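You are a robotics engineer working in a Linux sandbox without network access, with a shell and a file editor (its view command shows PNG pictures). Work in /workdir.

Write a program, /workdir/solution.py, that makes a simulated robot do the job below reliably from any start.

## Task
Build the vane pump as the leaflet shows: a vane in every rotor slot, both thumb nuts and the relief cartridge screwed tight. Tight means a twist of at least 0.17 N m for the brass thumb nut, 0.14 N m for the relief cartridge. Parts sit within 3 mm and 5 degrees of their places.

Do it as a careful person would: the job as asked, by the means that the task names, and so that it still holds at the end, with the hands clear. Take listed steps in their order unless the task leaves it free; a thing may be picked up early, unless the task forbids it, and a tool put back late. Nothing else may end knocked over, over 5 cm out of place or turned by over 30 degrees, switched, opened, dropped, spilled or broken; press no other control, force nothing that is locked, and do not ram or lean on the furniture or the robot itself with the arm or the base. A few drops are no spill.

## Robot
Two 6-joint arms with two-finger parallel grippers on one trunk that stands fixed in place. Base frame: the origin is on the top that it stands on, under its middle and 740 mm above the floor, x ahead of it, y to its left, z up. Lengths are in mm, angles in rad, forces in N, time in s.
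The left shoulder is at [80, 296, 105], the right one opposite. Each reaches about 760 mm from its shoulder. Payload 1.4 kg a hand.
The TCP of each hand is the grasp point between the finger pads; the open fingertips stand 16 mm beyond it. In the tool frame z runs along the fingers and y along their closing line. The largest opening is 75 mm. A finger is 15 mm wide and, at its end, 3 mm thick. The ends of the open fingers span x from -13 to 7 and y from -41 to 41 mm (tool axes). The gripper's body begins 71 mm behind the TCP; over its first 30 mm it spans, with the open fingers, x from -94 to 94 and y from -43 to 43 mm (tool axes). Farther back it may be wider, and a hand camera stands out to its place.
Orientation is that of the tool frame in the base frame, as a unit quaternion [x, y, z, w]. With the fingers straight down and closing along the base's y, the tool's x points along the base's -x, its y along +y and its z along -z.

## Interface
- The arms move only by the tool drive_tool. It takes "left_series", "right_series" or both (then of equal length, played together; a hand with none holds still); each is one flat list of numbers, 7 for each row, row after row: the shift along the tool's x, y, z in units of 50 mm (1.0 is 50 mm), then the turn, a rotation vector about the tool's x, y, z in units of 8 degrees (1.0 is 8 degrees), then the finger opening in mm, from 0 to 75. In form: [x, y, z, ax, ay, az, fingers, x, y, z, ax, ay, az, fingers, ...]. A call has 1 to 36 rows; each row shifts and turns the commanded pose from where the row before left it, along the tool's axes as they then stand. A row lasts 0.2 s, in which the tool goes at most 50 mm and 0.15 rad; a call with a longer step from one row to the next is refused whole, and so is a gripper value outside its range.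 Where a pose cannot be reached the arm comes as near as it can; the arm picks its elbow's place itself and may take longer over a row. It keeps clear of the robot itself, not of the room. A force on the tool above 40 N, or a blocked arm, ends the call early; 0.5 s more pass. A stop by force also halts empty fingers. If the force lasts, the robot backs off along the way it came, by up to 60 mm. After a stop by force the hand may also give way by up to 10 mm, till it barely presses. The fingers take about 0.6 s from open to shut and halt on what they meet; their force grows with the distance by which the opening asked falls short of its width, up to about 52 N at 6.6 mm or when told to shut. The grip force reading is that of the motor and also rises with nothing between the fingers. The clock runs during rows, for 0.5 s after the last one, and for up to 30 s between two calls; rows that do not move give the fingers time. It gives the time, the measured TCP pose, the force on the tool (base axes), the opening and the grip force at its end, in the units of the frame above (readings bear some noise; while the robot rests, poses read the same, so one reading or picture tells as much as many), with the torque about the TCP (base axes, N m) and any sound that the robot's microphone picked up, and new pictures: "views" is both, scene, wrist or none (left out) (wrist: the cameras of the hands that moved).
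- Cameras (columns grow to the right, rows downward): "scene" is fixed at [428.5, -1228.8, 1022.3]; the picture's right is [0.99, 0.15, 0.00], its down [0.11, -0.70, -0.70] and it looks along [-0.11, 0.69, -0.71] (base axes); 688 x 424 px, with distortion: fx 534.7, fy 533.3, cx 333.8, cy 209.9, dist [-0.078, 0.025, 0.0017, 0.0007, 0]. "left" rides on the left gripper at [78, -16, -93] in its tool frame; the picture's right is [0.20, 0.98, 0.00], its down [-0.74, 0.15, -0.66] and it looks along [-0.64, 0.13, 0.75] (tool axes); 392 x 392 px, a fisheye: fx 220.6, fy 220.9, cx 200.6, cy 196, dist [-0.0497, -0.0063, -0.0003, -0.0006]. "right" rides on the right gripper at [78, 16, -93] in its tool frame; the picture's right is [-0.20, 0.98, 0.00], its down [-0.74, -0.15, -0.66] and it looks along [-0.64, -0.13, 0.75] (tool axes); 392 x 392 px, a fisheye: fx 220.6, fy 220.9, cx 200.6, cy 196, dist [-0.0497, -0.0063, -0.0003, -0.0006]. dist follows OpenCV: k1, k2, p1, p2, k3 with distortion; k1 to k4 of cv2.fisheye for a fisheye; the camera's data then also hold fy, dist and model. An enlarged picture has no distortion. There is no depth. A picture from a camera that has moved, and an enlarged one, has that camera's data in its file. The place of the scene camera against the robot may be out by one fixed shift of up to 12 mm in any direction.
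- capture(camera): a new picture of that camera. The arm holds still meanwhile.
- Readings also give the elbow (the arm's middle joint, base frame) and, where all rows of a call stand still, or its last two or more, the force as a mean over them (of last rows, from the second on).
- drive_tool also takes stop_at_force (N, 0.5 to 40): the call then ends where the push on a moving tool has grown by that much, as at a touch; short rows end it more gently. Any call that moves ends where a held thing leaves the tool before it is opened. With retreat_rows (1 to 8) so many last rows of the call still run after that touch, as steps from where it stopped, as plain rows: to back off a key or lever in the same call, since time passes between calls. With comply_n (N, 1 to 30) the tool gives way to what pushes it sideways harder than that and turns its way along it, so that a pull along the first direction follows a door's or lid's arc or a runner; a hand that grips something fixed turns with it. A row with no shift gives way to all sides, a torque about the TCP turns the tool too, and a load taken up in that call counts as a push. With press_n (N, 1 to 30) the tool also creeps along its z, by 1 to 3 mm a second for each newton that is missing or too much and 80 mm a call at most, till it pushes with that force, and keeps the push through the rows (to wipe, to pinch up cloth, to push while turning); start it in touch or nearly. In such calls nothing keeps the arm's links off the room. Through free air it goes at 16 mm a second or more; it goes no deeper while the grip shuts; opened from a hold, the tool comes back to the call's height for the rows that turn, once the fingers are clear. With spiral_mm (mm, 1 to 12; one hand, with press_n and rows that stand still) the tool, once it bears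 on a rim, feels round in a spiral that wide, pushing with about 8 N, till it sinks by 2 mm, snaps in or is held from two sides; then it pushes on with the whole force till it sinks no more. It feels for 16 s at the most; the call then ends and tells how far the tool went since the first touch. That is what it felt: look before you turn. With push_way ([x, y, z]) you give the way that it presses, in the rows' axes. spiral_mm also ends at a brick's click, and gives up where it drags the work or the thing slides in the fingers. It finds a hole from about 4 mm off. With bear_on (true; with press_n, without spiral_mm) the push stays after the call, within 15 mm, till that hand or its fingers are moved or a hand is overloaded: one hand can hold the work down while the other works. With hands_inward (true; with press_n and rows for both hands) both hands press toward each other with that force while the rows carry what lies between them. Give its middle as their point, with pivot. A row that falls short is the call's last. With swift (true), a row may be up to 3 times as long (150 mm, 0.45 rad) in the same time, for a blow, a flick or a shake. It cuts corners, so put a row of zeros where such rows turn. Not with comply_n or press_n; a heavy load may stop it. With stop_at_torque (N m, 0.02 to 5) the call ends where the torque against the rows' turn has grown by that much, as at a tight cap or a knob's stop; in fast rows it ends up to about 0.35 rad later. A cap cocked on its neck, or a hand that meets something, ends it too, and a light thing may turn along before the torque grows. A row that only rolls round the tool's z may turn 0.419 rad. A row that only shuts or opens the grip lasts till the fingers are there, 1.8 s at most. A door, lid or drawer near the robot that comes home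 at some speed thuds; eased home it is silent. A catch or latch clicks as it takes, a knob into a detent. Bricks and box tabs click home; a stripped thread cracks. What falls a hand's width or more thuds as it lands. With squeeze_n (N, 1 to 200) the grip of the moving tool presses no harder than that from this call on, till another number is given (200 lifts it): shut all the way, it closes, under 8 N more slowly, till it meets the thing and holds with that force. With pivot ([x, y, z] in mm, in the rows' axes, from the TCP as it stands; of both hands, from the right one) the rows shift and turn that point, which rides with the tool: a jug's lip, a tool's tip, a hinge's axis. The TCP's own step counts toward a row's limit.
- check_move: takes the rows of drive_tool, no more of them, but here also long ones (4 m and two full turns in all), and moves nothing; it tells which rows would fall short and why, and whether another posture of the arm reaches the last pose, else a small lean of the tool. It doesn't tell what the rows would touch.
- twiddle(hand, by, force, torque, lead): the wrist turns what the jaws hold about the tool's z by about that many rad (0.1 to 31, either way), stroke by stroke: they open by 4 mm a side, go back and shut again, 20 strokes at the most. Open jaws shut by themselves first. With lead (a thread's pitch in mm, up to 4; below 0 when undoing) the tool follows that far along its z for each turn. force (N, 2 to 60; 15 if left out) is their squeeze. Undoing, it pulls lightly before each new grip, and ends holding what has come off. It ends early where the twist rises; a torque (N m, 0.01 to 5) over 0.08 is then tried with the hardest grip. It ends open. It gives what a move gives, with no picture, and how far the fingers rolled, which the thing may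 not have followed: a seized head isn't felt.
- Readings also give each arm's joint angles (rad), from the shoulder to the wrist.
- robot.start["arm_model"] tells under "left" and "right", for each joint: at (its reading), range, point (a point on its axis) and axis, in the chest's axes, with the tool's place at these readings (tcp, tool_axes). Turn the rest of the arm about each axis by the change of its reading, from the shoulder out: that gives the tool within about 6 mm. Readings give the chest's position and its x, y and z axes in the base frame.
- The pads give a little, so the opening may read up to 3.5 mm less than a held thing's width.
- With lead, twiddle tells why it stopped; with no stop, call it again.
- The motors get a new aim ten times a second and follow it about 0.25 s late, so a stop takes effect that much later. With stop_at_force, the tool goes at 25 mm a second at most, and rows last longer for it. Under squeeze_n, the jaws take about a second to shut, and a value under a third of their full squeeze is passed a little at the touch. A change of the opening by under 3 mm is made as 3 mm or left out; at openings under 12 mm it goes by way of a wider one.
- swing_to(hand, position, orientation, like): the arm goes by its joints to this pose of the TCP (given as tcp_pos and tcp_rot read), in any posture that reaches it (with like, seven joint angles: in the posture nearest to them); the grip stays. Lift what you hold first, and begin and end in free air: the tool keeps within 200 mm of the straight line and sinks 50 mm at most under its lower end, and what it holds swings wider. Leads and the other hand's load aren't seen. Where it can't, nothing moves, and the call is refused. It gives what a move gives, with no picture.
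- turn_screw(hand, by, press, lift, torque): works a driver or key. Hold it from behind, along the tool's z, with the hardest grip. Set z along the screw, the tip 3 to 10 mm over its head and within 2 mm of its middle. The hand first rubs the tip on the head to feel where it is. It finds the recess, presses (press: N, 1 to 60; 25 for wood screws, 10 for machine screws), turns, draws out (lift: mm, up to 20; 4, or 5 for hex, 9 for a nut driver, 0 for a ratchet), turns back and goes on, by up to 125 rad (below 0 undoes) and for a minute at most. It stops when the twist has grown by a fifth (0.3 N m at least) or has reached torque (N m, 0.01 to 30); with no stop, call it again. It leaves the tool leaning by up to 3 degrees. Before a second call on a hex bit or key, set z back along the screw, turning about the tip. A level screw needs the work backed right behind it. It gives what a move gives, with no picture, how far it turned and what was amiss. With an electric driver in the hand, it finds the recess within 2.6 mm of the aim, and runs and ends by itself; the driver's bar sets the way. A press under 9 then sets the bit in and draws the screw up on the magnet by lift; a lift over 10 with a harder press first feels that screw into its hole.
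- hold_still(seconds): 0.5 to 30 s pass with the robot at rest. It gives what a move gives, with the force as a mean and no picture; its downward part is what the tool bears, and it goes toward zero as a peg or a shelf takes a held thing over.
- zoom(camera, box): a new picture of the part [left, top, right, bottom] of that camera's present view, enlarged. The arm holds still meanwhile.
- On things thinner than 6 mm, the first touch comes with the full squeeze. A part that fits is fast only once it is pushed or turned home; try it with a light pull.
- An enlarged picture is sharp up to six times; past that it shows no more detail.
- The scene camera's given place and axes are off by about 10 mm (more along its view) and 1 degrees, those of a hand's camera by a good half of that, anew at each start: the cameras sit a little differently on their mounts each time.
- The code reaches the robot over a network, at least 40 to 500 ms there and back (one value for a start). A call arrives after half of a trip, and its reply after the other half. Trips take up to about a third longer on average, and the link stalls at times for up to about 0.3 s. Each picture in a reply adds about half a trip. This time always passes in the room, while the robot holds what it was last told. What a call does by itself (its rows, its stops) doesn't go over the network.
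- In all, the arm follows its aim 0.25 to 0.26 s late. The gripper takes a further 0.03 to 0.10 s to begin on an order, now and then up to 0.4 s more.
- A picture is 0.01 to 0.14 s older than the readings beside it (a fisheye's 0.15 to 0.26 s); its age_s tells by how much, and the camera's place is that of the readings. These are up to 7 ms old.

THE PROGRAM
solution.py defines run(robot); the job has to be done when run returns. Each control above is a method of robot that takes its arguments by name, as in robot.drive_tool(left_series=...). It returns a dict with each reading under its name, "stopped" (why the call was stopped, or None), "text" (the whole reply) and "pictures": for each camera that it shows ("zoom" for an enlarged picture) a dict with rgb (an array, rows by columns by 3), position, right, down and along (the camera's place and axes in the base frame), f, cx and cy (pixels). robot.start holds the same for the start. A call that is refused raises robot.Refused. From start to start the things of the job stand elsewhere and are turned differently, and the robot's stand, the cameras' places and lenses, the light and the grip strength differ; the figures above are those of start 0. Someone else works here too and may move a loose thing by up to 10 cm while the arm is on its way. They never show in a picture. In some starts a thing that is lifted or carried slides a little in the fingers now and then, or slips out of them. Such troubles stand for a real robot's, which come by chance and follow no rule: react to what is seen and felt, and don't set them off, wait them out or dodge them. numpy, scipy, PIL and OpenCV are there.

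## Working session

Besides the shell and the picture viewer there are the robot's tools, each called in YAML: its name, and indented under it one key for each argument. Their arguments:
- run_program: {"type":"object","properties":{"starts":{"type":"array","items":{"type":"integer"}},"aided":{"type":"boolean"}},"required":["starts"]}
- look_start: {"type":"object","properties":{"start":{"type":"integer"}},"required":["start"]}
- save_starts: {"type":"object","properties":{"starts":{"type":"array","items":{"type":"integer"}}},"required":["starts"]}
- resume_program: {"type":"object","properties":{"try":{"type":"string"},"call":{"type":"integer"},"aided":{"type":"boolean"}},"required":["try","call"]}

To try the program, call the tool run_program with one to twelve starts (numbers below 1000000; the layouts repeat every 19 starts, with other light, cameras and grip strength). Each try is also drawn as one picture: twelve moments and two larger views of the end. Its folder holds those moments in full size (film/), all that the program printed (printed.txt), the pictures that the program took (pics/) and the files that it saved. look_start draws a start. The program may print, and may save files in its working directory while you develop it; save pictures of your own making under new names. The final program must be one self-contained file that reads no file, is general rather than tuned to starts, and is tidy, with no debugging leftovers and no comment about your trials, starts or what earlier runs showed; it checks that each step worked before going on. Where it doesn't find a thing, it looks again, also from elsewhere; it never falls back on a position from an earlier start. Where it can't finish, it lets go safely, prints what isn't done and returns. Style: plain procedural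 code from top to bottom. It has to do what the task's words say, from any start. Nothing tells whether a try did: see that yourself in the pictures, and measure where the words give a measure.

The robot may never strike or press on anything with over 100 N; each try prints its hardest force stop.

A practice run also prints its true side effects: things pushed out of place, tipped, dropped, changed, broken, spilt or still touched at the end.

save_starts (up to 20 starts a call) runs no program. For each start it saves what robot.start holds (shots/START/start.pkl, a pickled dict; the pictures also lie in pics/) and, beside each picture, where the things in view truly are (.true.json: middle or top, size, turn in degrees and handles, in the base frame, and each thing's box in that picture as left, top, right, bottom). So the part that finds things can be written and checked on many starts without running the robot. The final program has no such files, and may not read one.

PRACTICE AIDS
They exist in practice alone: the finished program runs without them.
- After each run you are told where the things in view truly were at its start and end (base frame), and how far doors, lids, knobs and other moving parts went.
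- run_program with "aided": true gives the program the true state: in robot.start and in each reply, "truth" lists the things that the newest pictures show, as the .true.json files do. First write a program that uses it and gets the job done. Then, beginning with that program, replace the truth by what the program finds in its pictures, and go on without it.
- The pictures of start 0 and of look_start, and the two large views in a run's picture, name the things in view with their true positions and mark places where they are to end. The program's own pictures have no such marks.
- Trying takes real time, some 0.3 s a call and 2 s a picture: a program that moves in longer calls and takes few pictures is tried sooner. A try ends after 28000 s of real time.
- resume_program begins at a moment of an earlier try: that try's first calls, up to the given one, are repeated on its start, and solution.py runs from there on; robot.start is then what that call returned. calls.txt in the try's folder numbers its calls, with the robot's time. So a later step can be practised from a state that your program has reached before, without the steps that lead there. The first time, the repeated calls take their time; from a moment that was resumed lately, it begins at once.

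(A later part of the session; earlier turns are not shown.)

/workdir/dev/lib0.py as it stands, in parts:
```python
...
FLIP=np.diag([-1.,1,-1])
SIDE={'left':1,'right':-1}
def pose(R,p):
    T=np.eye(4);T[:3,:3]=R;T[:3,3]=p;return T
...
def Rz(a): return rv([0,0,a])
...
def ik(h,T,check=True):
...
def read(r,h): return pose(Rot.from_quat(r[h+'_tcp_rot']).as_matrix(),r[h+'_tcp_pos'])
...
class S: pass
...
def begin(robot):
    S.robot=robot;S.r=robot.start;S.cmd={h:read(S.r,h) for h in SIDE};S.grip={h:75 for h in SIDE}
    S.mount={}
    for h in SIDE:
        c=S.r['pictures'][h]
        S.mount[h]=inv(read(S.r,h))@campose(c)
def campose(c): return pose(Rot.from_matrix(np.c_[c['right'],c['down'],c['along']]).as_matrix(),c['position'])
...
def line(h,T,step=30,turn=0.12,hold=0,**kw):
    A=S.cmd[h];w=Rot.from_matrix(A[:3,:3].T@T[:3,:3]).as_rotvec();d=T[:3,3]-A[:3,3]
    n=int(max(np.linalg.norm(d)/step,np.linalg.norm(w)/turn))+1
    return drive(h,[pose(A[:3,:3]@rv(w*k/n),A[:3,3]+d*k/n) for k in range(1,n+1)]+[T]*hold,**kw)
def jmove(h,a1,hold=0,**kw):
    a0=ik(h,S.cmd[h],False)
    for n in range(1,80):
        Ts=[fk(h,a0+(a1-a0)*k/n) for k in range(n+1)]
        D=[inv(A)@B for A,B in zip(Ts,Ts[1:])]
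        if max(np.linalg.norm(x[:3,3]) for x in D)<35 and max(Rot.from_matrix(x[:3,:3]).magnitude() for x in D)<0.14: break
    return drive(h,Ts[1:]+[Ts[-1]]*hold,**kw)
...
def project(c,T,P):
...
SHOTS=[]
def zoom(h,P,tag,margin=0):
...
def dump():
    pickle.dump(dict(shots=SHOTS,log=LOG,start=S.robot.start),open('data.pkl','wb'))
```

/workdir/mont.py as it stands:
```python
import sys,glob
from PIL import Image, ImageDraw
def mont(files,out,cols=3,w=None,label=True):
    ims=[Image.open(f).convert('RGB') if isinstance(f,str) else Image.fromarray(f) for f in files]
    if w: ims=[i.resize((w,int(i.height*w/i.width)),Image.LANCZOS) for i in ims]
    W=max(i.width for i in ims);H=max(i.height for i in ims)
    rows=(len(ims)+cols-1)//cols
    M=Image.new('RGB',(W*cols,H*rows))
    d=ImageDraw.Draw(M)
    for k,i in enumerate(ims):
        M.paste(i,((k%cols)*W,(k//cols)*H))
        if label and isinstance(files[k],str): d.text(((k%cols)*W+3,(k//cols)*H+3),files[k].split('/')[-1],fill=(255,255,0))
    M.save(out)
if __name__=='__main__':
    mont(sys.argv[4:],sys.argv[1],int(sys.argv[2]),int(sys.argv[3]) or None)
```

View /workdir/v/a.png

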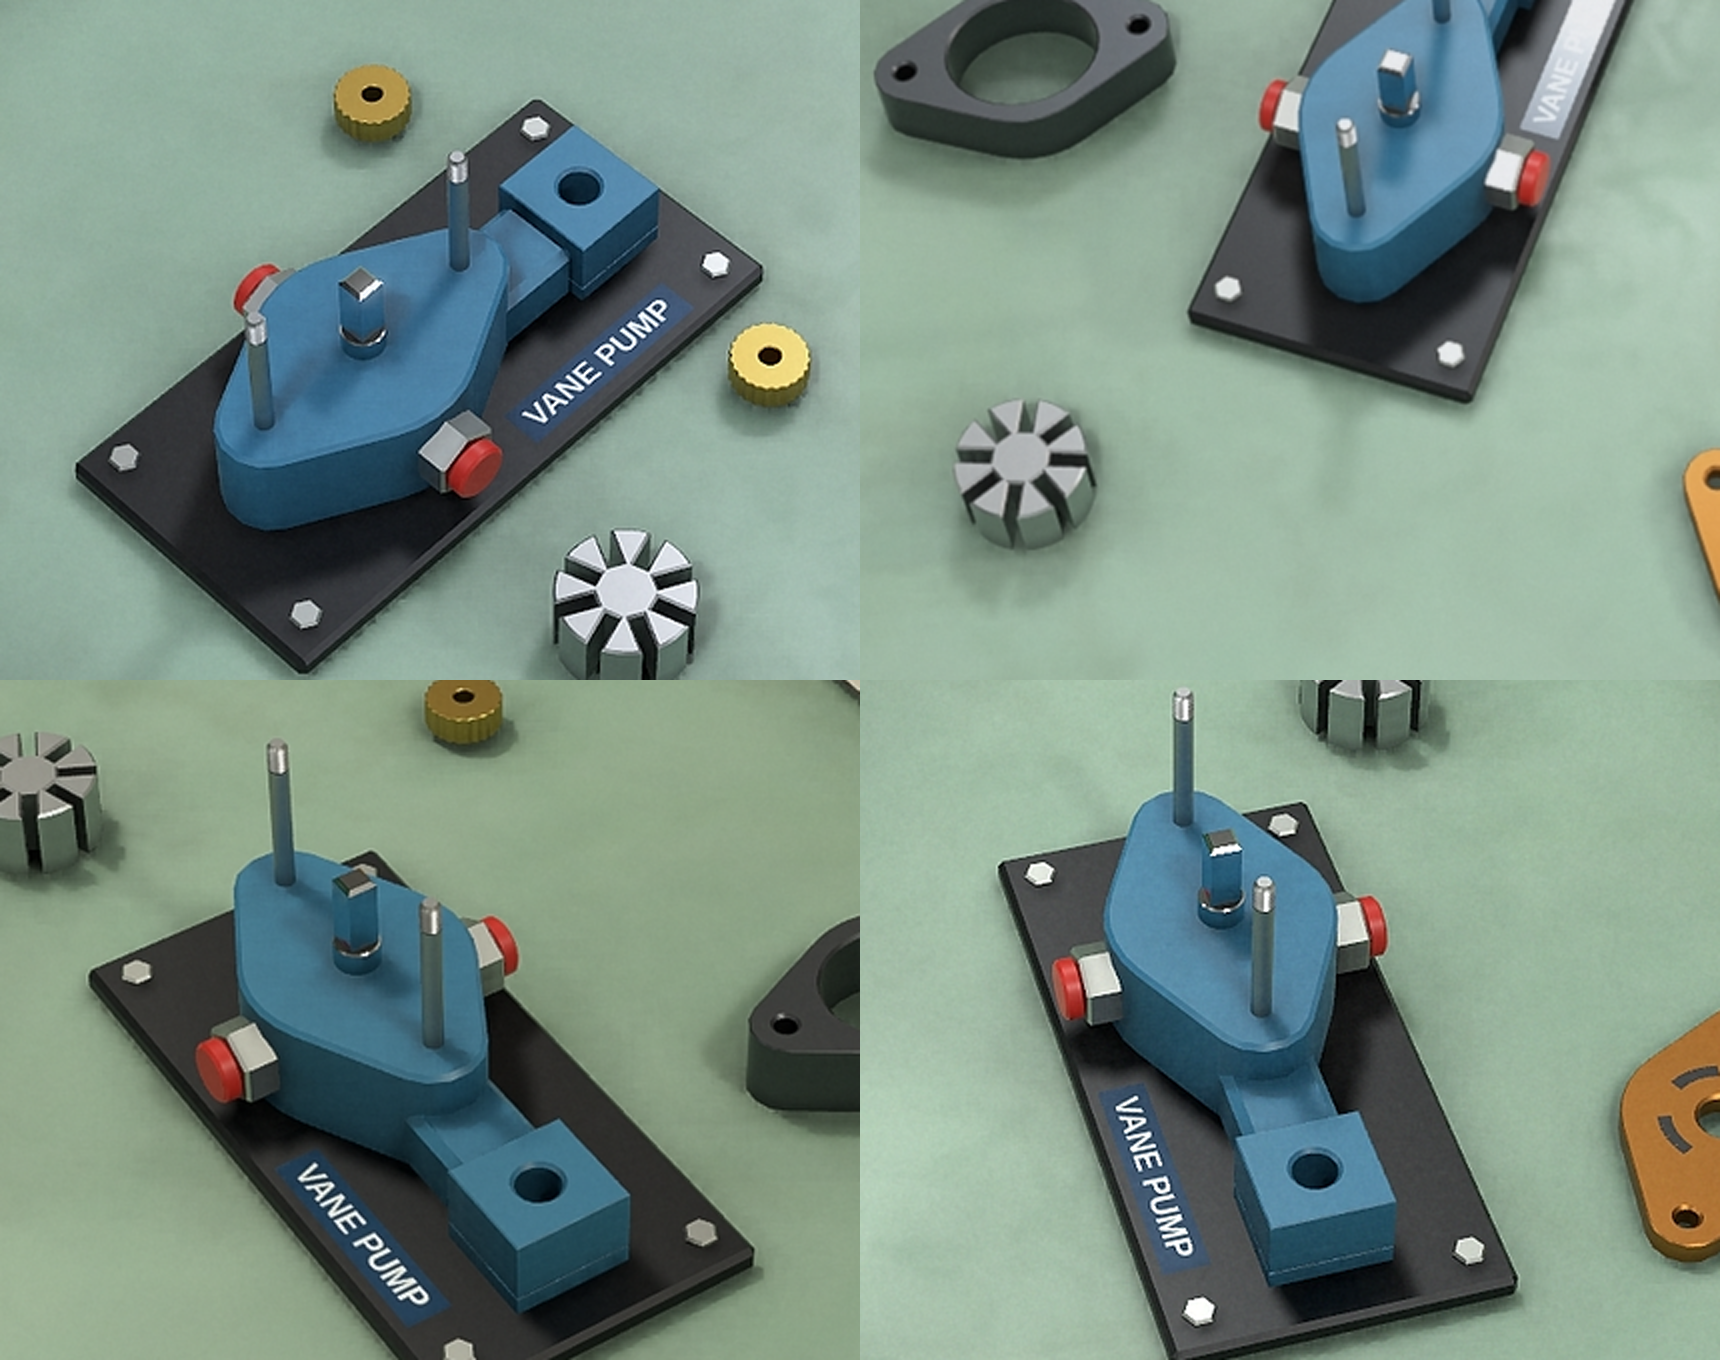

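```bash
cd /workdir; python3 - <<'E'
import pickle,sys,json,numpy as np,cv2
np.set_printoptions(precision=3,suppress=True,linewidth=200)
d=pickle.load(open(f'runs/006_start10/data.pkl','rb'))
for s in d['shots'][:3]+d['shots'][12:20]:
    c=d['start']['pictures'][s['h']];lo,hi=s['box'];z=s['pic']
    K=np.array([[c['f'],0,c['cx']],[0,c['fy'],c['cy']],[0,0,1]])
    pts=np.array([[lo[0],lo[1]],[hi[0],lo[1]],[hi[0],hi[1]],[lo[0],hi[1]]])[None]
    u=(cv2.fisheye.undistortPoints(pts,K,c['dist']) if s['h']!='scene' else cv2.undistortPoints(pts,K,c['dist'])).reshape(-1,2)
    H,W=z['rgb'].shape[:2]
    print(lo,hi,'und',u.min(0),u.max(0),'got',np.array([-z['cx'],-z['cy']])/z['f'],np.array([W-z['cx'],H-z['cy']])/z['f'],z['f'],z['cx'],z['cy'],z.get('fy'))
import glob
for f in sorted(glob.glob('shots/*/start.pkl'))[:8]:
    d=pickle.load(open(f,'rb'))
    print([(k,c['f'],c['fy'],c['cx'],c['cy'],c['dist'][0]) for k,c in d['pictures'].items() if k!='scene'])
E
```

```text
[107.53  165.441] [163.59  239.362] und [-0.461 -0.15 ] [-0.171  0.215] got [-0.498 -0.15 ] [-0.133  0.215] 1072.7 534.2 161.1 None
[242.509 145.397] [296.956 222.611] und [ 0.194 -0.253] [0.483 0.131] got [ 0.146 -0.253] [0.531 0.131] 1019.4 -149.1 258.0 None
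[ 51.379 138.706] [377.87  323.575] und [-1.031 -0.373] [1.443 1.037] got [-1.03  -0.904] [1.445 1.571] 158.4 163.1 143.2 None
[201.624 215.647] [321.065 340.358] und [-0.249  0.011] [-0.024  0.247] got [-0.33   0.011] [0.056 0.246] 1782.4 587.5 -19.2 None
[55.374  0.   ] [312.899 170.055] und [-1.606 -2.164] [ 0.982 -0.132] got [-2.143 -2.143] [0.983 0.983] 125.4 268.7 268.7 None
[74.021  0.   ] [296.593 193.118] und [-1.204 -1.861] [ 0.779 -0.014] got [-2.143 -2.143] [0.782 0.782] 134.0 287.2 287.2 None
[68.516  0.   ] [294.571 190.307] und [-1.306 -1.935] [ 0.757 -0.028] got [-2.143 -2.143] [0.759 0.759] 135.1 289.5 289.5 None
[66.513  0.   ] [270.329 202.248] und [-1.346 -1.965] [0.521 0.033] got [-2.143 -2.143] [0.522 0.522] 147.1 315.2 315.2 None
[55.484  0.   ] [301.387 169.333] und [-1.603 -2.162] [ 0.835 -0.132] got [-2.142 -2.142] [0.837 0.837] 131.6 281.9 281.9 None
[69.745 41.731] [302.22  208.985] und [-0.939 -1.106] [0.657 0.069] got [-0.939 -1.316] [0.658 0.28 ] 245.5 230.5 323.2 None
[80.421  0.   ] [307.02  216.875] und [-1.098 -1.788] [0.904 0.108] got [-2.143 -2.143] [0.905 0.905] 128.6 275.6 275.6 None
[('right', 220.6, 220.9, 200.6, 196.0, np.float64(-0.0497)), ('left', 220.6, 220.9, 200.6, 196.0, np.float64(-0.0497))]
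[('right', 220.6, 220.9, 200.6, 196.0, np.float64(-0.0497)), ('left', 220.6, 220.9, 200.6, 196.0, np.float64(-0.0497))]
[('right', 220.6, 220.9, 200.6, 196.0, np.float64(-0.0497)), ('left', 220.6, 220.9, 200.6, 196.0, np.float64(-0.0497))]
[('right', 220.6, 220.9, 200.6, 196.0, np.float64(-0.0497)), ('left', 220.6, 220.9, 200.6, 196.0, np.float64(-0.0497))]
[('right', 220.6, 220.9, 200.6, 196.0, np.float64(-0.0497)), ('left', 220.6, 220.9, 200.6, 196.0, np.float64(-0.0497))]
[('right', 220.6, 220.9, 200.6, 196.0, np.float64(-0.0497)), ('left', 220.6, 220.9, 200.6, 196.0, np.float64(-0.0497))]
[('right', 220.6, 220.9, 200.6, 196.0, np.float64(-0.0497)), ('left', 220.6, 220.9, 200.6, 196.0, np.float64(-0.0497))]
[('right', 220.6, 220.9, 200.6, 196.0, np.float64(-0.0497)), ('left', 220.6, 220.9, 200.6, 196.0, np.float64(-0.0497))]
```

```bash
cd /workdir; cat >> dev/lib0.py <<'E'
import cv2
def window(h,P,tag,margin=0):
    c=S.robot.start['pictures'][h]
    T=campose(c) if h=='scene' else read(S.r,h)@S.mount[h]
    d=(P-T[:3,3])@T[:3,:3];u=d[:,:2]/d[:,2:]
    mid=(u.min(0)+u.max(0))/2;half=np.ptp(u,axis=0).max()/2+margin
    want=np.r_[mid-half,mid+half]
    K=np.array([[c['f'],0,c['cx']],[0,c['fy'],c['cy']],[0,0,1]])
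    box=project(c,np.eye(4),np.c_[want.reshape(2,2),[1,1]]).ravel()
    H,W=c['rgb'].shape[:2]
    for _ in range(40):
        pts=box[[[0,1],[2,1],[2,3],[0,3]]][None]
        g=(cv2.fisheye.undistortPoints(pts,K,c['dist']) if h!='scene' else cv2.undistortPoints(pts,K,c['dist'])).reshape(-1,2)
        got=np.r_[g.min(0),g.max(0)]
        box=np.clip(box+0.6*c['f']*(np.arctan(want)-np.arctan(got)),0,[W-1,H-1,W-1,H-1])
    r=S.robot.zoom(camera=h,box=[float(x) for x in box])
    z=r['pictures']['zoom']
    SHOTS.append(dict(tag=tag,h=h,pic=z,r={k:v for k,v in S.r.items() if k not in('pictures','truth')},want=want,truth=r.get('truth')))
    return z
E
cat > solution.py <<'E'
import sys,os; sys.path.insert(0,'/workdir/dev')
from lib0 import *
def run(robot):
    begin(robot)
    s=int(os.getcwd().split('start')[-1])
    C,yaw={1:((301,-38),-90),2:((295,-73),-90),9:((290,-68),-90),10:((303,-98),-90),4:((324,-179),-45),18:((324,-184),-45)}[s]
    yaw=np.radians(yaw);C=np.array([*C,0.])
    truth={t['name']:t for t in robot.start['truth']}
    vs=np.array([t['centre'] for t in robot.start['truth'] if t['name']=='pump vane'])
    jobs=[('plate',truth['bronze port plate']['centre'],55,45),('ring',truth['cam ring']['centre'],55,60),('cover',truth['clear pump cover']['centre'],55,50),
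      ('rotor',truth['slotted rotor']['centre'],30,60),('nut',truth['brass thumb nut']['centre'],22,50),('cart',truth['relief cartridge']['centre'],30,62),
      ('tray',vs.mean(0),75,70),('vane',vs[1],22,65),('pump',C+[0,0,55],58,130),('port',C+Rz(yaw)@[88,0,30],35,110)]
    for tag,c,rad,z in jobs:
        c=np.array(c,float)
        h='left' if c[1]>20 else 'right'
        d=c[:2]-[60,300*SIDE[h]];az=np.arctan2(d[1],d[0])
        if not 210<np.linalg.norm(d)<470 or (np.linalg.norm(c[:2]-C[:2])<150 and tag not in('pump','port')) or np.linalg.norm(c[:2])<170: continue
        k=0
        for dy in (-1.3,-0.45,0.45,1.3):
            R=Rz(az+dy)@FLIP
            a=ik(h,pose(R,[*c[:2],z]-R@[10,0,0]));b=ik(h,pose(R,[*c[:2],125]-R@[10,0,0]))
            if a is None or b is None: continue
            if k==0:
                T=S.cmd[h].copy();T[2,3]=max(T[2,3],min(125,T[2,3]+100))
                if ik(h,T) is not None: line(h,T)
                jmove(h,b)
            k+=1
            jmove(h,a,hold=2)
            P=np.array([[np.cos(t)*rad,np.sin(t)*rad,zz] for t in np.linspace(0,6.28,12) for zz in ((-25,35) if tag=='pump' else (-12,12))])+c
            window(h,P,tag)
        if k:
            jmove(h,b)
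            if h=='left': jmove(h,np.array([0,0.2,1.55,1.39,0,0]))
    dump()
E
```

```text
(no output)
```

run_program:
  starts: [1,10,4]
  aided: true

```text
start 1: the program ran to its end; ended at 76 s after 57 calls; force stops 0; side effects: none; picture: runs/007_start1/film.png
truly, at the start (base frame, mm): bronze port plate middle [317.0, 173.0, 4.0], turned -5.0 degrees; cam ring middle [424.0, 68.0, 12.0], turned -161.0 degrees; slotted rotor middle [189.0, -61.0, 12.0], turned 152.0 degrees; pump vane middle [211.0, -313.0, 16.0], turned -1.0 degrees; pump vane middle [211.0, -353.0, 16.0], turned -1.0 degrees; pump vane middle [210.0, -393.0, 16.0], turned -1.0 degrees; pump vane middle [210.0, -433.0, 16.0], turned -1.0 degrees; pump vane middle [251.0, -313.0, 16.0], turned -1.0 degrees; pump vane middle [251.0, -353.0, 16.0], turned -1.0 degrees; pump vane middle [250.0, -393.0, 16.0], turned -1.0 degrees; pump vane middle [250.0, -433.0, 16.0], turned -1.0 degrees; clear pump cover middle [345.0, 316.0, 6.0], turned -149.0 degrees; brass thumb nut middle [219.0, -157.0, 7.0], turned 33.0 degrees; brass thumb nut middle [380.0, -145.0, 7.0], turned 39.0 degrees; relief cartridge middle [397.0, -297.0, 13.0], turned 148.0 degrees; vane holder middle [230.0, -373.0, 6.0], turned -91.0 degrees
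truly, at the end (base frame, mm): bronze port plate middle [317.0, 173.0, 4.0], turned -5.0 degrees; cam ring middle [424.0, 68.0, 12.0], turned -161.0 degrees; slotted rotor middle [189.0, -61.0, 12.0], turned 152.0 degrees; pump vane middle [211.0, -313.0, 16.0], turned -1.0 degrees; pump vane middle [211.0, -353.0, 16.0], turned -1.0 degrees; pump vane middle [210.0, -393.0, 16.0], turned -1.0 degrees; pump vane middle [210.0, -433.0, 16.0], turned -1.0 degrees; pump vane middle [251.0, -313.0, 16.0], turned -1.0 degrees; pump vane middle [251.0, -353.0, 16.0], turned -1.0 degrees; pump vane middle [250.0, -393.0, 16.0], turned -1.0 degrees; pump vane middle [250.0, -433.0, 16.0], turned -1.0 degrees; clear pump cover middle [345.0, 316.0, 6.0], turned -149.0 degrees; brass thumb nut middle [219.0, -157.0, 7.0], turned 33.0 degrees; brass thumb nut middle [380.0, -145.0, 7.0], turned 39.0 degrees; relief cartridge middle [397.0, -297.0, 13.0], turned 148.0 degrees; vane holder middle [230.0, -373.0, 6.0], turned -91.0 degrees

start 10: the program ran to its end; ended at 44 s after 33 calls; force stops 0; side effects: none; picture: runs/007_start10/film.png
truly, at the start (base frame, mm): bronze port plate middle [75.0, -147.0, 4.0], turned -45.0 degrees; cam ring middle [391.0, 36.0, 12.0], turned 84.0 degrees; slotted rotor middle [215.0, -37.0, 12.0], turned -40.0 degrees; pump vane middle [171.0, -388.0, 16.0], turned 1.0 degrees; pump vane middle [172.0, -428.0, 16.0], turned 1.0 degrees; pump vane middle [173.0, -468.0, 16.0], turned 1.0 degrees; pump vane middle [174.0, -508.0, 16.0], turned 1.0 degrees; pump vane middle [211.0, -387.0, 16.0], turned 1.0 degrees; pump vane middle [212.0, -427.0, 16.0], turned 1.0 degrees; pump vane middle [213.0, -467.0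, 16.0], turned 1.0 degrees; pump vane middle [214.0, -507.0, 16.0], turned 1.0 degrees; clear pump cover middle [464.0, 144.0, 6.0], turned -6.0 degrees; brass thumb nut middle [400.0, -154.0, 7.0], turned -50.0 degrees; brass thumb nut middle [400.0, -308.0, 7.0], turned 10.0 degrees; relief cartridge middle [468.0, -449.0, 13.0], turned 56.0 degrees; vane holder middle [193.0, -447.0, 6.0], turned -89.0 degrees
truly, at the end (base frame, mm): bronze port plate middle [75.0, -147.0, 4.0], turned -45.0 degrees; cam ring middle [391.0, 36.0, 12.0], turned 84.0 degrees; slotted rotor middle [215.0, -37.0, 12.0], turned -40.0 degrees; pump vane middle [171.0, -388.0, 16.0], turned 1.0 degrees; pump vane middle [172.0, -428.0, 16.0], turned 1.0 degrees; pump vane middle [211.0, -387.0, 16.0], turned 1.0 degrees; pump vane middle [212.0, -427.0, 16.0], turned 1.0 degrees; pump vane middle [213.0, -467.0, 16.0], turned 1.0 degrees; pump vane middle [214.0, -507.0, 16.0], turned 1.0 degrees; clear pump cover middle [464.0, 144.0, 6.0], turned -6.0 degrees; brass thumb nut middle [400.0, -154.0, 7.0], turned -50.0 degrees; brass thumb nut middle [400.0, -308.0, 7.0], turned 10.0 degrees; relief cartridge middle [468.0, -449.0, 13.0], turned 56.0 degrees; leaflet middle [578.0, -187.0, 133.0], turned -98.0 degrees; vane holder middle [193.0, -447.0, 6.0], turned -89.0 degrees; cartridge holder middle [365.0, -525.0, 9.0], turned -90.0 degrees

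start 4: the program ran to its end; ended at 78 s after 56 calls; force stops 0; side effects: none; picture: runs/007_start4/film.png
truly, at the start (base frame, mm): bronze port plate middle [251.0, 63.0, 4.0], turned 125.0 degrees; cam ring middle [473.0, -144.0, 12.0], turned -141.0 degrees; slotted rotor middle [197.0, -105.0, 12.0], turned -162.0 degrees; pump vane middle [359.0, -368.0, 16.0], turned 15.0 degrees; pump vane middle [369.0, -407.0, 16.0], turned 15.0 degrees; pump vane middle [379.0, -445.0, 16.0], turned 15.0 degrees; pump vane middle [389.0, -484.0, 16.0], turned 15.0 degrees; pump vane middle [398.0, -358.0, 16.0], turned 15.0 degrees; pump vane middle [408.0, -396.0, 16.0], turned 15.0 degrees; pump vane middle [418.0, -435.0, 16.0], turned 15.0 degrees; pump vane middle [428.0, -474.0, 16.0], turned 15.0 degrees; clear pump cover middle [162.0, 194.0, 6.0], turned 7.0 degrees; brass thumb nut middle [317.0, -28.0, 7.0], turned -150.0 degrees; brass thumb nut middle [504.0, -237.0, 7.0], turned -51.0 degrees; relief cartridge middle [532.0, -473.0, 13.0], turned 45.0 degrees; vane holder middle [394.0, -421.0, 6.0], turned -75.0 degrees
truly, at the end (base frame, mm): bronze port plate middle [251.0, 63.0, 4.0], turned 125.0 degrees; cam ring middle [473.0, -144.0, 12.0], turned -141.0 degrees; slotted rotor middle [197.0, -105.0, 12.0], turned -162.0 degrees; pump vane middle [359.0, -368.0, 16.0], turned 15.0 degrees; pump vane middle [369.0, -407.0, 16.0], turned 15.0 degrees; pump vane middle [379.0, -445.0, 16.0], turned 15.0 degrees; pump vane middle [389.0, -484.0, 16.0], turned 15.0 degrees; pump vane middle [398.0, -358.0, 16.0], turned 15.0 degrees; pump vane middle [408.0, -396.0, 16.0], turned 15.0 degrees; pump vane middle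 [418.0, -435.0, 16.0], turned 15.0 degrees; pump vane middle [428.0, -474.0, 16.0], turned 15.0 degrees; clear pump cover middle [162.0, 194.0, 6.0], turned 7.0 degrees; brass thumb nut middle [317.0, -28.0, 7.0], turned -150.0 degrees; brass thumb nut middle [504.0, -237.0, 7.0], turned -51.0 degrees; relief cartridge middle [532.0, -473.0, 13.0], turned 45.0 degrees; vane holder middle [394.0, -421.0, 6.0], turned -75.0 degrees
```

```bash
cd /workdir; python3 - <<'E'
import pickle,sys,numpy as np
from mont import mont
A={}
for s in (1,10,4):
    d=pickle.load(open(f'runs/007_start{s}/data.pkl','rb'))
    for x in d['shots']: A.setdefault(x['tag'],[]).append(x['pic'])
print({k:[round(p['f']) for p in v] for k,v in A.items()})
mont([p['rgb'] for k in ('plate','ring','cover','cart') for p in A[k][:4]],'v/a.png',4,460)
mont([p['rgb'] for k in ('rotor','nut','vane','pump') for p in A[k][:4]],'v/b.png',4,460)
E
```

```text
{'plate': [495, 482, 490, 476, 491, 478, 490, 473], 'cover': [499, 492, 493, 485], 'cart': [906, 911, 918, 896], 'pump': [493, 490, 489, 475, 465, 485, 485, 469, 469, 495, 492, 479], 'port': [892, 893, 895, 891, 891, 886, 886, 874, 921, 902, 897, 860], 'nut': [1148, 1140, 1140, 1118], 'tray': [376, 378, 380, 365], 'vane': [1214, 1172, 1182, 1154]}Traceback (most recent call last):
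  File "<stdin>", line 8, in <module>
KeyError: 'ring'
```

View /workdir/v/a.png

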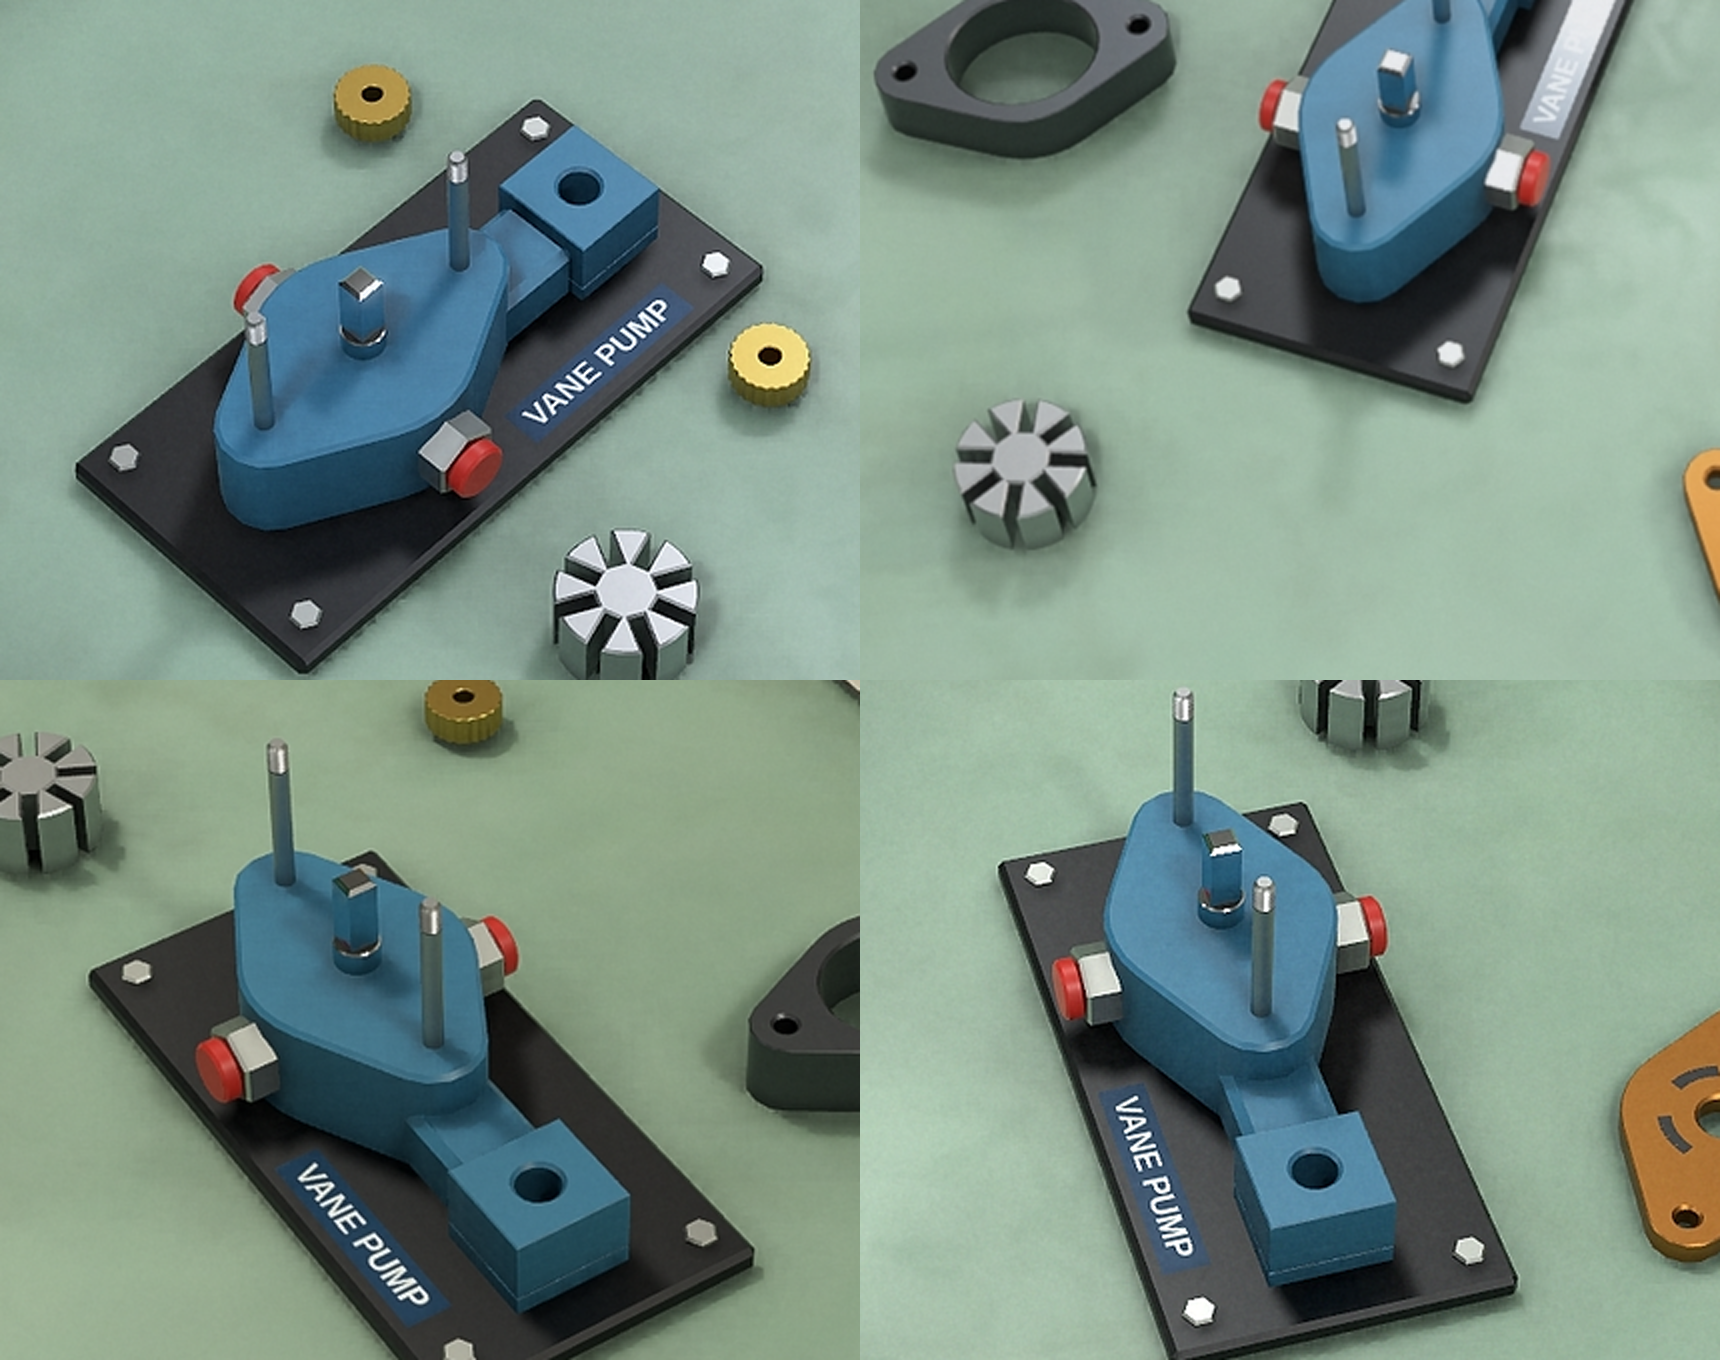

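View /workdir/v/b.png

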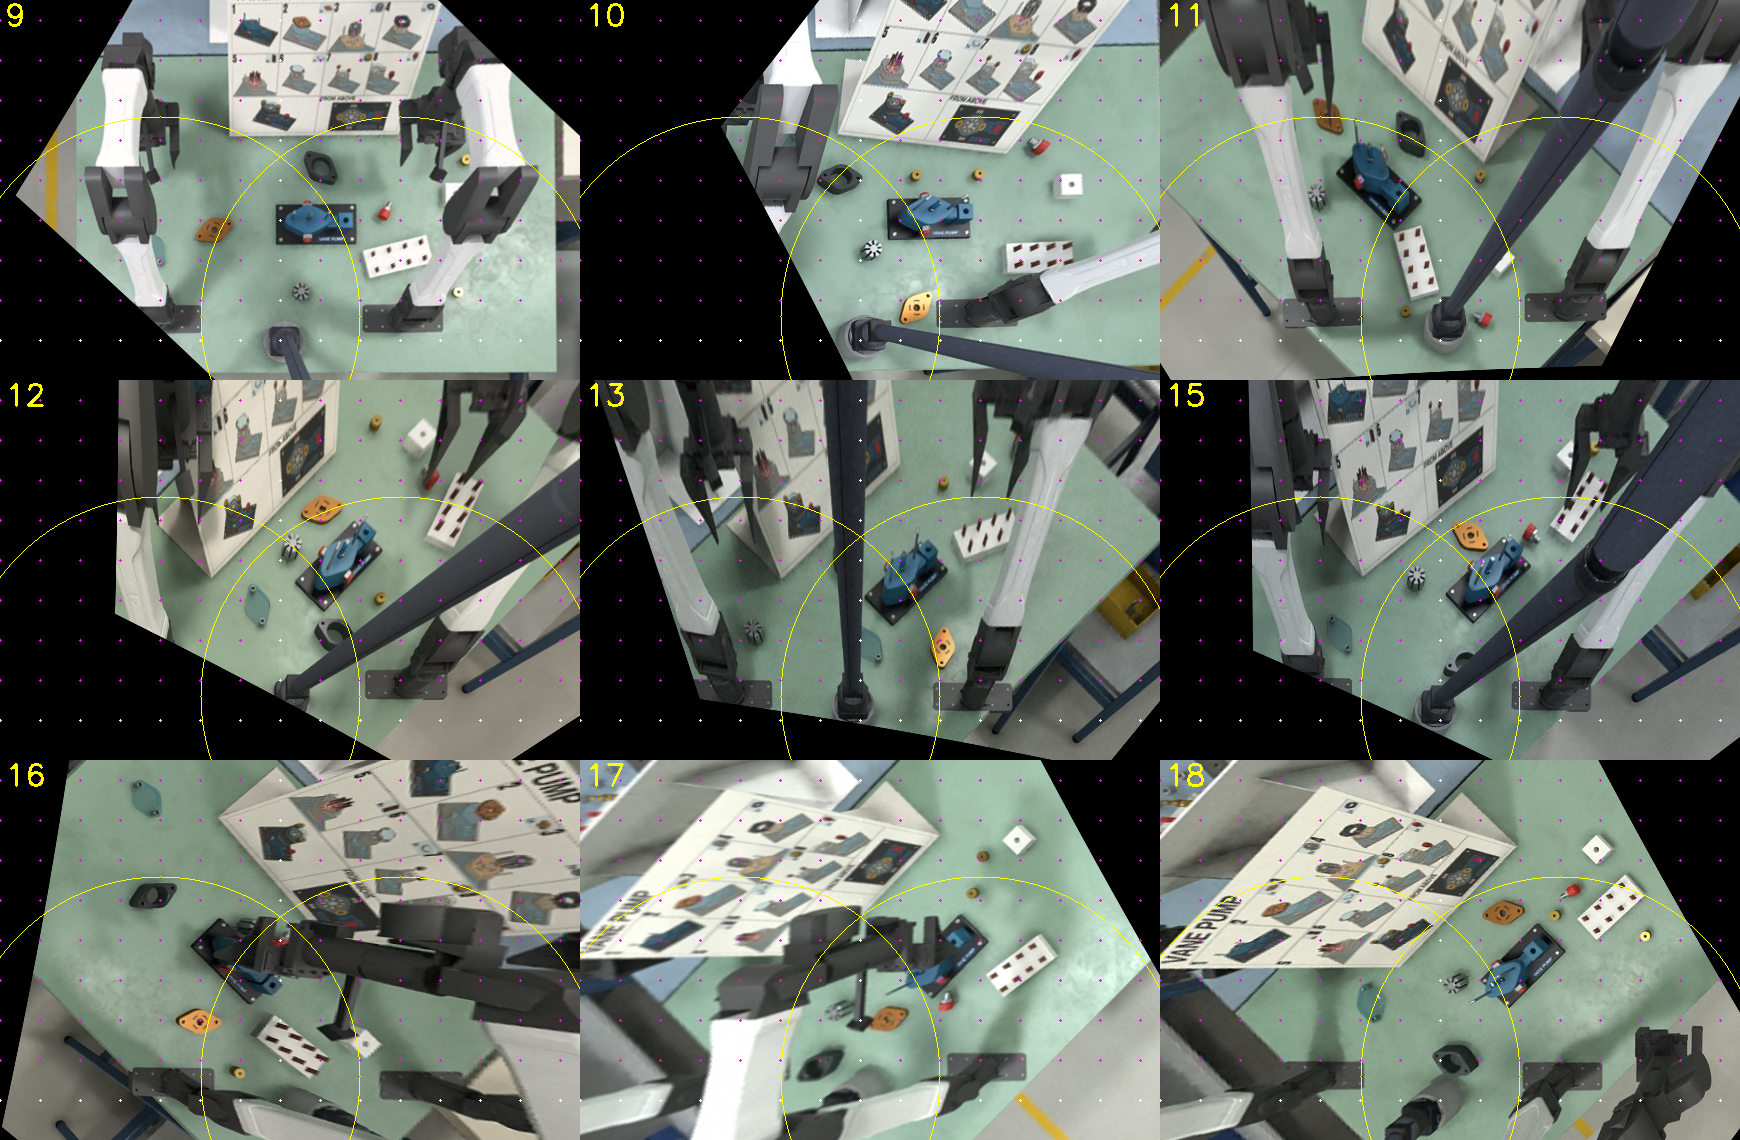

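```bash
cd /workdir; python3 - <<'E'
s=open('solution.py').read()
s=s.replace("4:((324,-179),-45),","4:((324,-179),-45),3:((324,-179),-45),17:((324,-179),-45),")
s=s.replace("    for tag,c,rad,z in jobs:","    for tag,c,rad,z in [j for j in jobs if j[0] in ('ring','rotor','cover','cart','nut')]:")
s=s.replace("<150 and tag","<130 and tag")
open('solution.py','w').write(s)
E
```

```text
(no output)
```

run_program:
  starts: [3,9]
  aided: true

```text
start 3: the program ran to its end; ended at 32 s after 22 calls; force stops 0; side effects: none; picture: runs/008_start3/film.png
truly, at the start (base frame, mm): bronze port plate middle [208.0, -247.0, 4.0], turned 46.0 degrees; cam ring middle [240.0, -3.0, 12.0], turned -50.0 degrees; slotted rotor middle [180.0, -85.0, 12.0], turned -17.0 degrees; pump vane middle [471.0, -388.0, 16.0], turned 24.0 degrees; pump vane middle [488.0, -425.0, 16.0], turned 24.0 degrees; pump vane middle [504.0, -461.0, 16.0], turned 24.0 degrees; pump vane middle [520.0, -498.0, 16.0], turned 24.0 degrees; pump vane middle [508.0, -372.0, 16.0], turned 24.0 degrees; pump vane middle [524.0, -409.0, 16.0], turned 24.0 degrees; pump vane middle [541.0, -445.0, 16.0], turned 24.0 degrees; pump vane middle [557.0, -482.0, 16.0], turned 24.0 degrees; clear pump cover middle [76.0, 95.0, 6.0], turned 48.0 degrees; brass thumb nut middle [451.0, -310.0, 7.0], turned 122.0 degrees; brass thumb nut middle [685.0, -285.0, 7.0], turned -46.0 degrees; relief cartridge middle [590.0, -335.0, 13.0], turned -152.0 degrees; leaflet middle [504.0, 4.0, 133.0], turned -48.0 degrees
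truly, at the end (base frame, mm): bronze port plate middle [208.0, -247.0, 4.0], turned 46.0 degrees; cam ring middle [240.0, -3.0, 12.0], turned -50.0 degrees; slotted rotor middle [155.0, -34.0, 12.0], turned -19.0 degrees; pump vane middle [471.0, -388.0, 16.0], turned 24.0 degrees; pump vane middle [488.0, -425.0, 16.0], turned 24.0 degrees; pump vane middle [504.0, -461.0, 16.0], turned 24.0 degrees; pump vane middle [520.0, -498.0, 16.0], turned 24.0 degrees; pump vane middle [508.0, -372.0, 16.0], turned 24.0 degrees; pump vane middle [524.0, -409.0, 16.0], turned 24.0 degrees; pump vane middle [541.0, -445.0, 16.0], turned 24.0 degrees; pump vane middle [557.0, -482.0, 16.0], turned 24.0 degrees; clear pump cover middle [76.0, 95.0, 6.0], turned 48.0 degrees; brass thumb nut middle [451.0, -310.0, 7.0], turned 122.0 degrees; brass thumb nut middle [685.0, -285.0, 7.0], turned -46.0 degrees; relief cartridge middle [590.0, -335.0, 13.0], turned -152.0 degrees; leaflet middle [504.0, 4.0, 133.0], turned -48.0 degrees

start 9: the program ran to its end; ended at 14 s after 11 calls; force stops 0; side effects: none; picture: runs/008_start9/film.png
truly, at the start (base frame, mm): bronze port plate middle [282.0, 169.0, 4.0], turned 113.0 degrees; cam ring middle [432.0, -95.0, 12.0], turned 47.0 degrees; slotted rotor middle [126.0, -46.0, 12.0], turned -75.0 degrees; pump vane middle [178.0, -232.0, 16.0], turned 14.0 degrees; pump vane middle [188.0, -271.0, 16.0], turned 14.0 degrees; pump vane middle [197.0, -309.0, 16.0], turned 14.0 degrees; pump vane middle [207.0, -348.0, 16.0], turned 14.0 degrees; pump vane middle [217.0, -222.0, 16.0], turned 14.0 degrees; pump vane middle [226.0, -261.0, 16.0], turned 14.0 degrees; pump vane middle [236.0, -300.0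, 16.0], turned 14.0 degrees; pump vane middle [245.0, -339.0, 16.0], turned 14.0 degrees; clear pump cover middle [237.0, 323.0, 6.0], turned 28.0 degrees; brass thumb nut middle [451.0, -455.0, 7.0], turned 3.0 degrees; brass thumb nut middle [123.0, -432.0, 7.0], turned 10.0 degrees; relief cartridge middle [326.0, -256.0, 13.0], turned -27.0 degrees; cartridge holder middle [365.0, -425.0, 9.0], turned -90.0 degrees
truly, at the end (base frame, mm): bronze port plate middle [282.0, 169.0, 4.0], turned 113.0 degrees; cam ring middle [432.0, -95.0, 12.0], turned 47.0 degrees; slotted rotor middle [126.0, -46.0, 12.0], turned -75.0 degrees; pump vane middle [178.0, -232.0, 16.0], turned 14.0 degrees; pump vane middle [188.0, -271.0, 16.0], turned 14.0 degrees; pump vane middle [197.0, -309.0, 16.0], turned 14.0 degrees; pump vane middle [207.0, -348.0, 16.0], turned 14.0 degrees; pump vane middle [217.0, -222.0, 16.0], turned 14.0 degrees; pump vane middle [226.0, -261.0, 16.0], turned 14.0 degrees; pump vane middle [236.0, -300.0, 16.0], turned 14.0 degrees; pump vane middle [245.0, -339.0, 16.0], turned 14.0 degrees; clear pump cover middle [237.0, 323.0, 6.0], turned 28.0 degrees; brass thumb nut middle [451.0, -455.0, 7.0], turned 3.0 degrees; relief cartridge middle [326.0, -256.0, 13.0], turned -27.0 degrees; vane holder middle [212.0, -285.0, 6.0], turned -76.0 degrees; cartridge holder middle [365.0, -425.0, 9.0], turned -90.0 degrees
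```

```bash
cd /workdir; rm v/a.png v/b.png; python3 - <<'E'
import pickle,sys,glob,numpy as np
from mont import mont
A={}
for f in sorted(glob.glob('runs/00[78]*/data.pkl')):
    d=pickle.load(open(f,'rb'))
    for x in d['shots']: A.setdefault(x['tag'],[]).append(x['pic'])
print({k:len(v) for k,v in A.items()})
mont([p['rgb'] for k in ('plate','ring','cover','cart','rotor','nut','vane','pump') for p in A[k][0:4:2]],'v/a.png',4,480)
E
```

```text
{'plate': 8, 'cover': 4, 'cart': 8, 'pump': 12, 'port': 12, 'nut': 4, 'tray': 4, 'vane': 4, 'ring': 4, 'rotor': 4}
```

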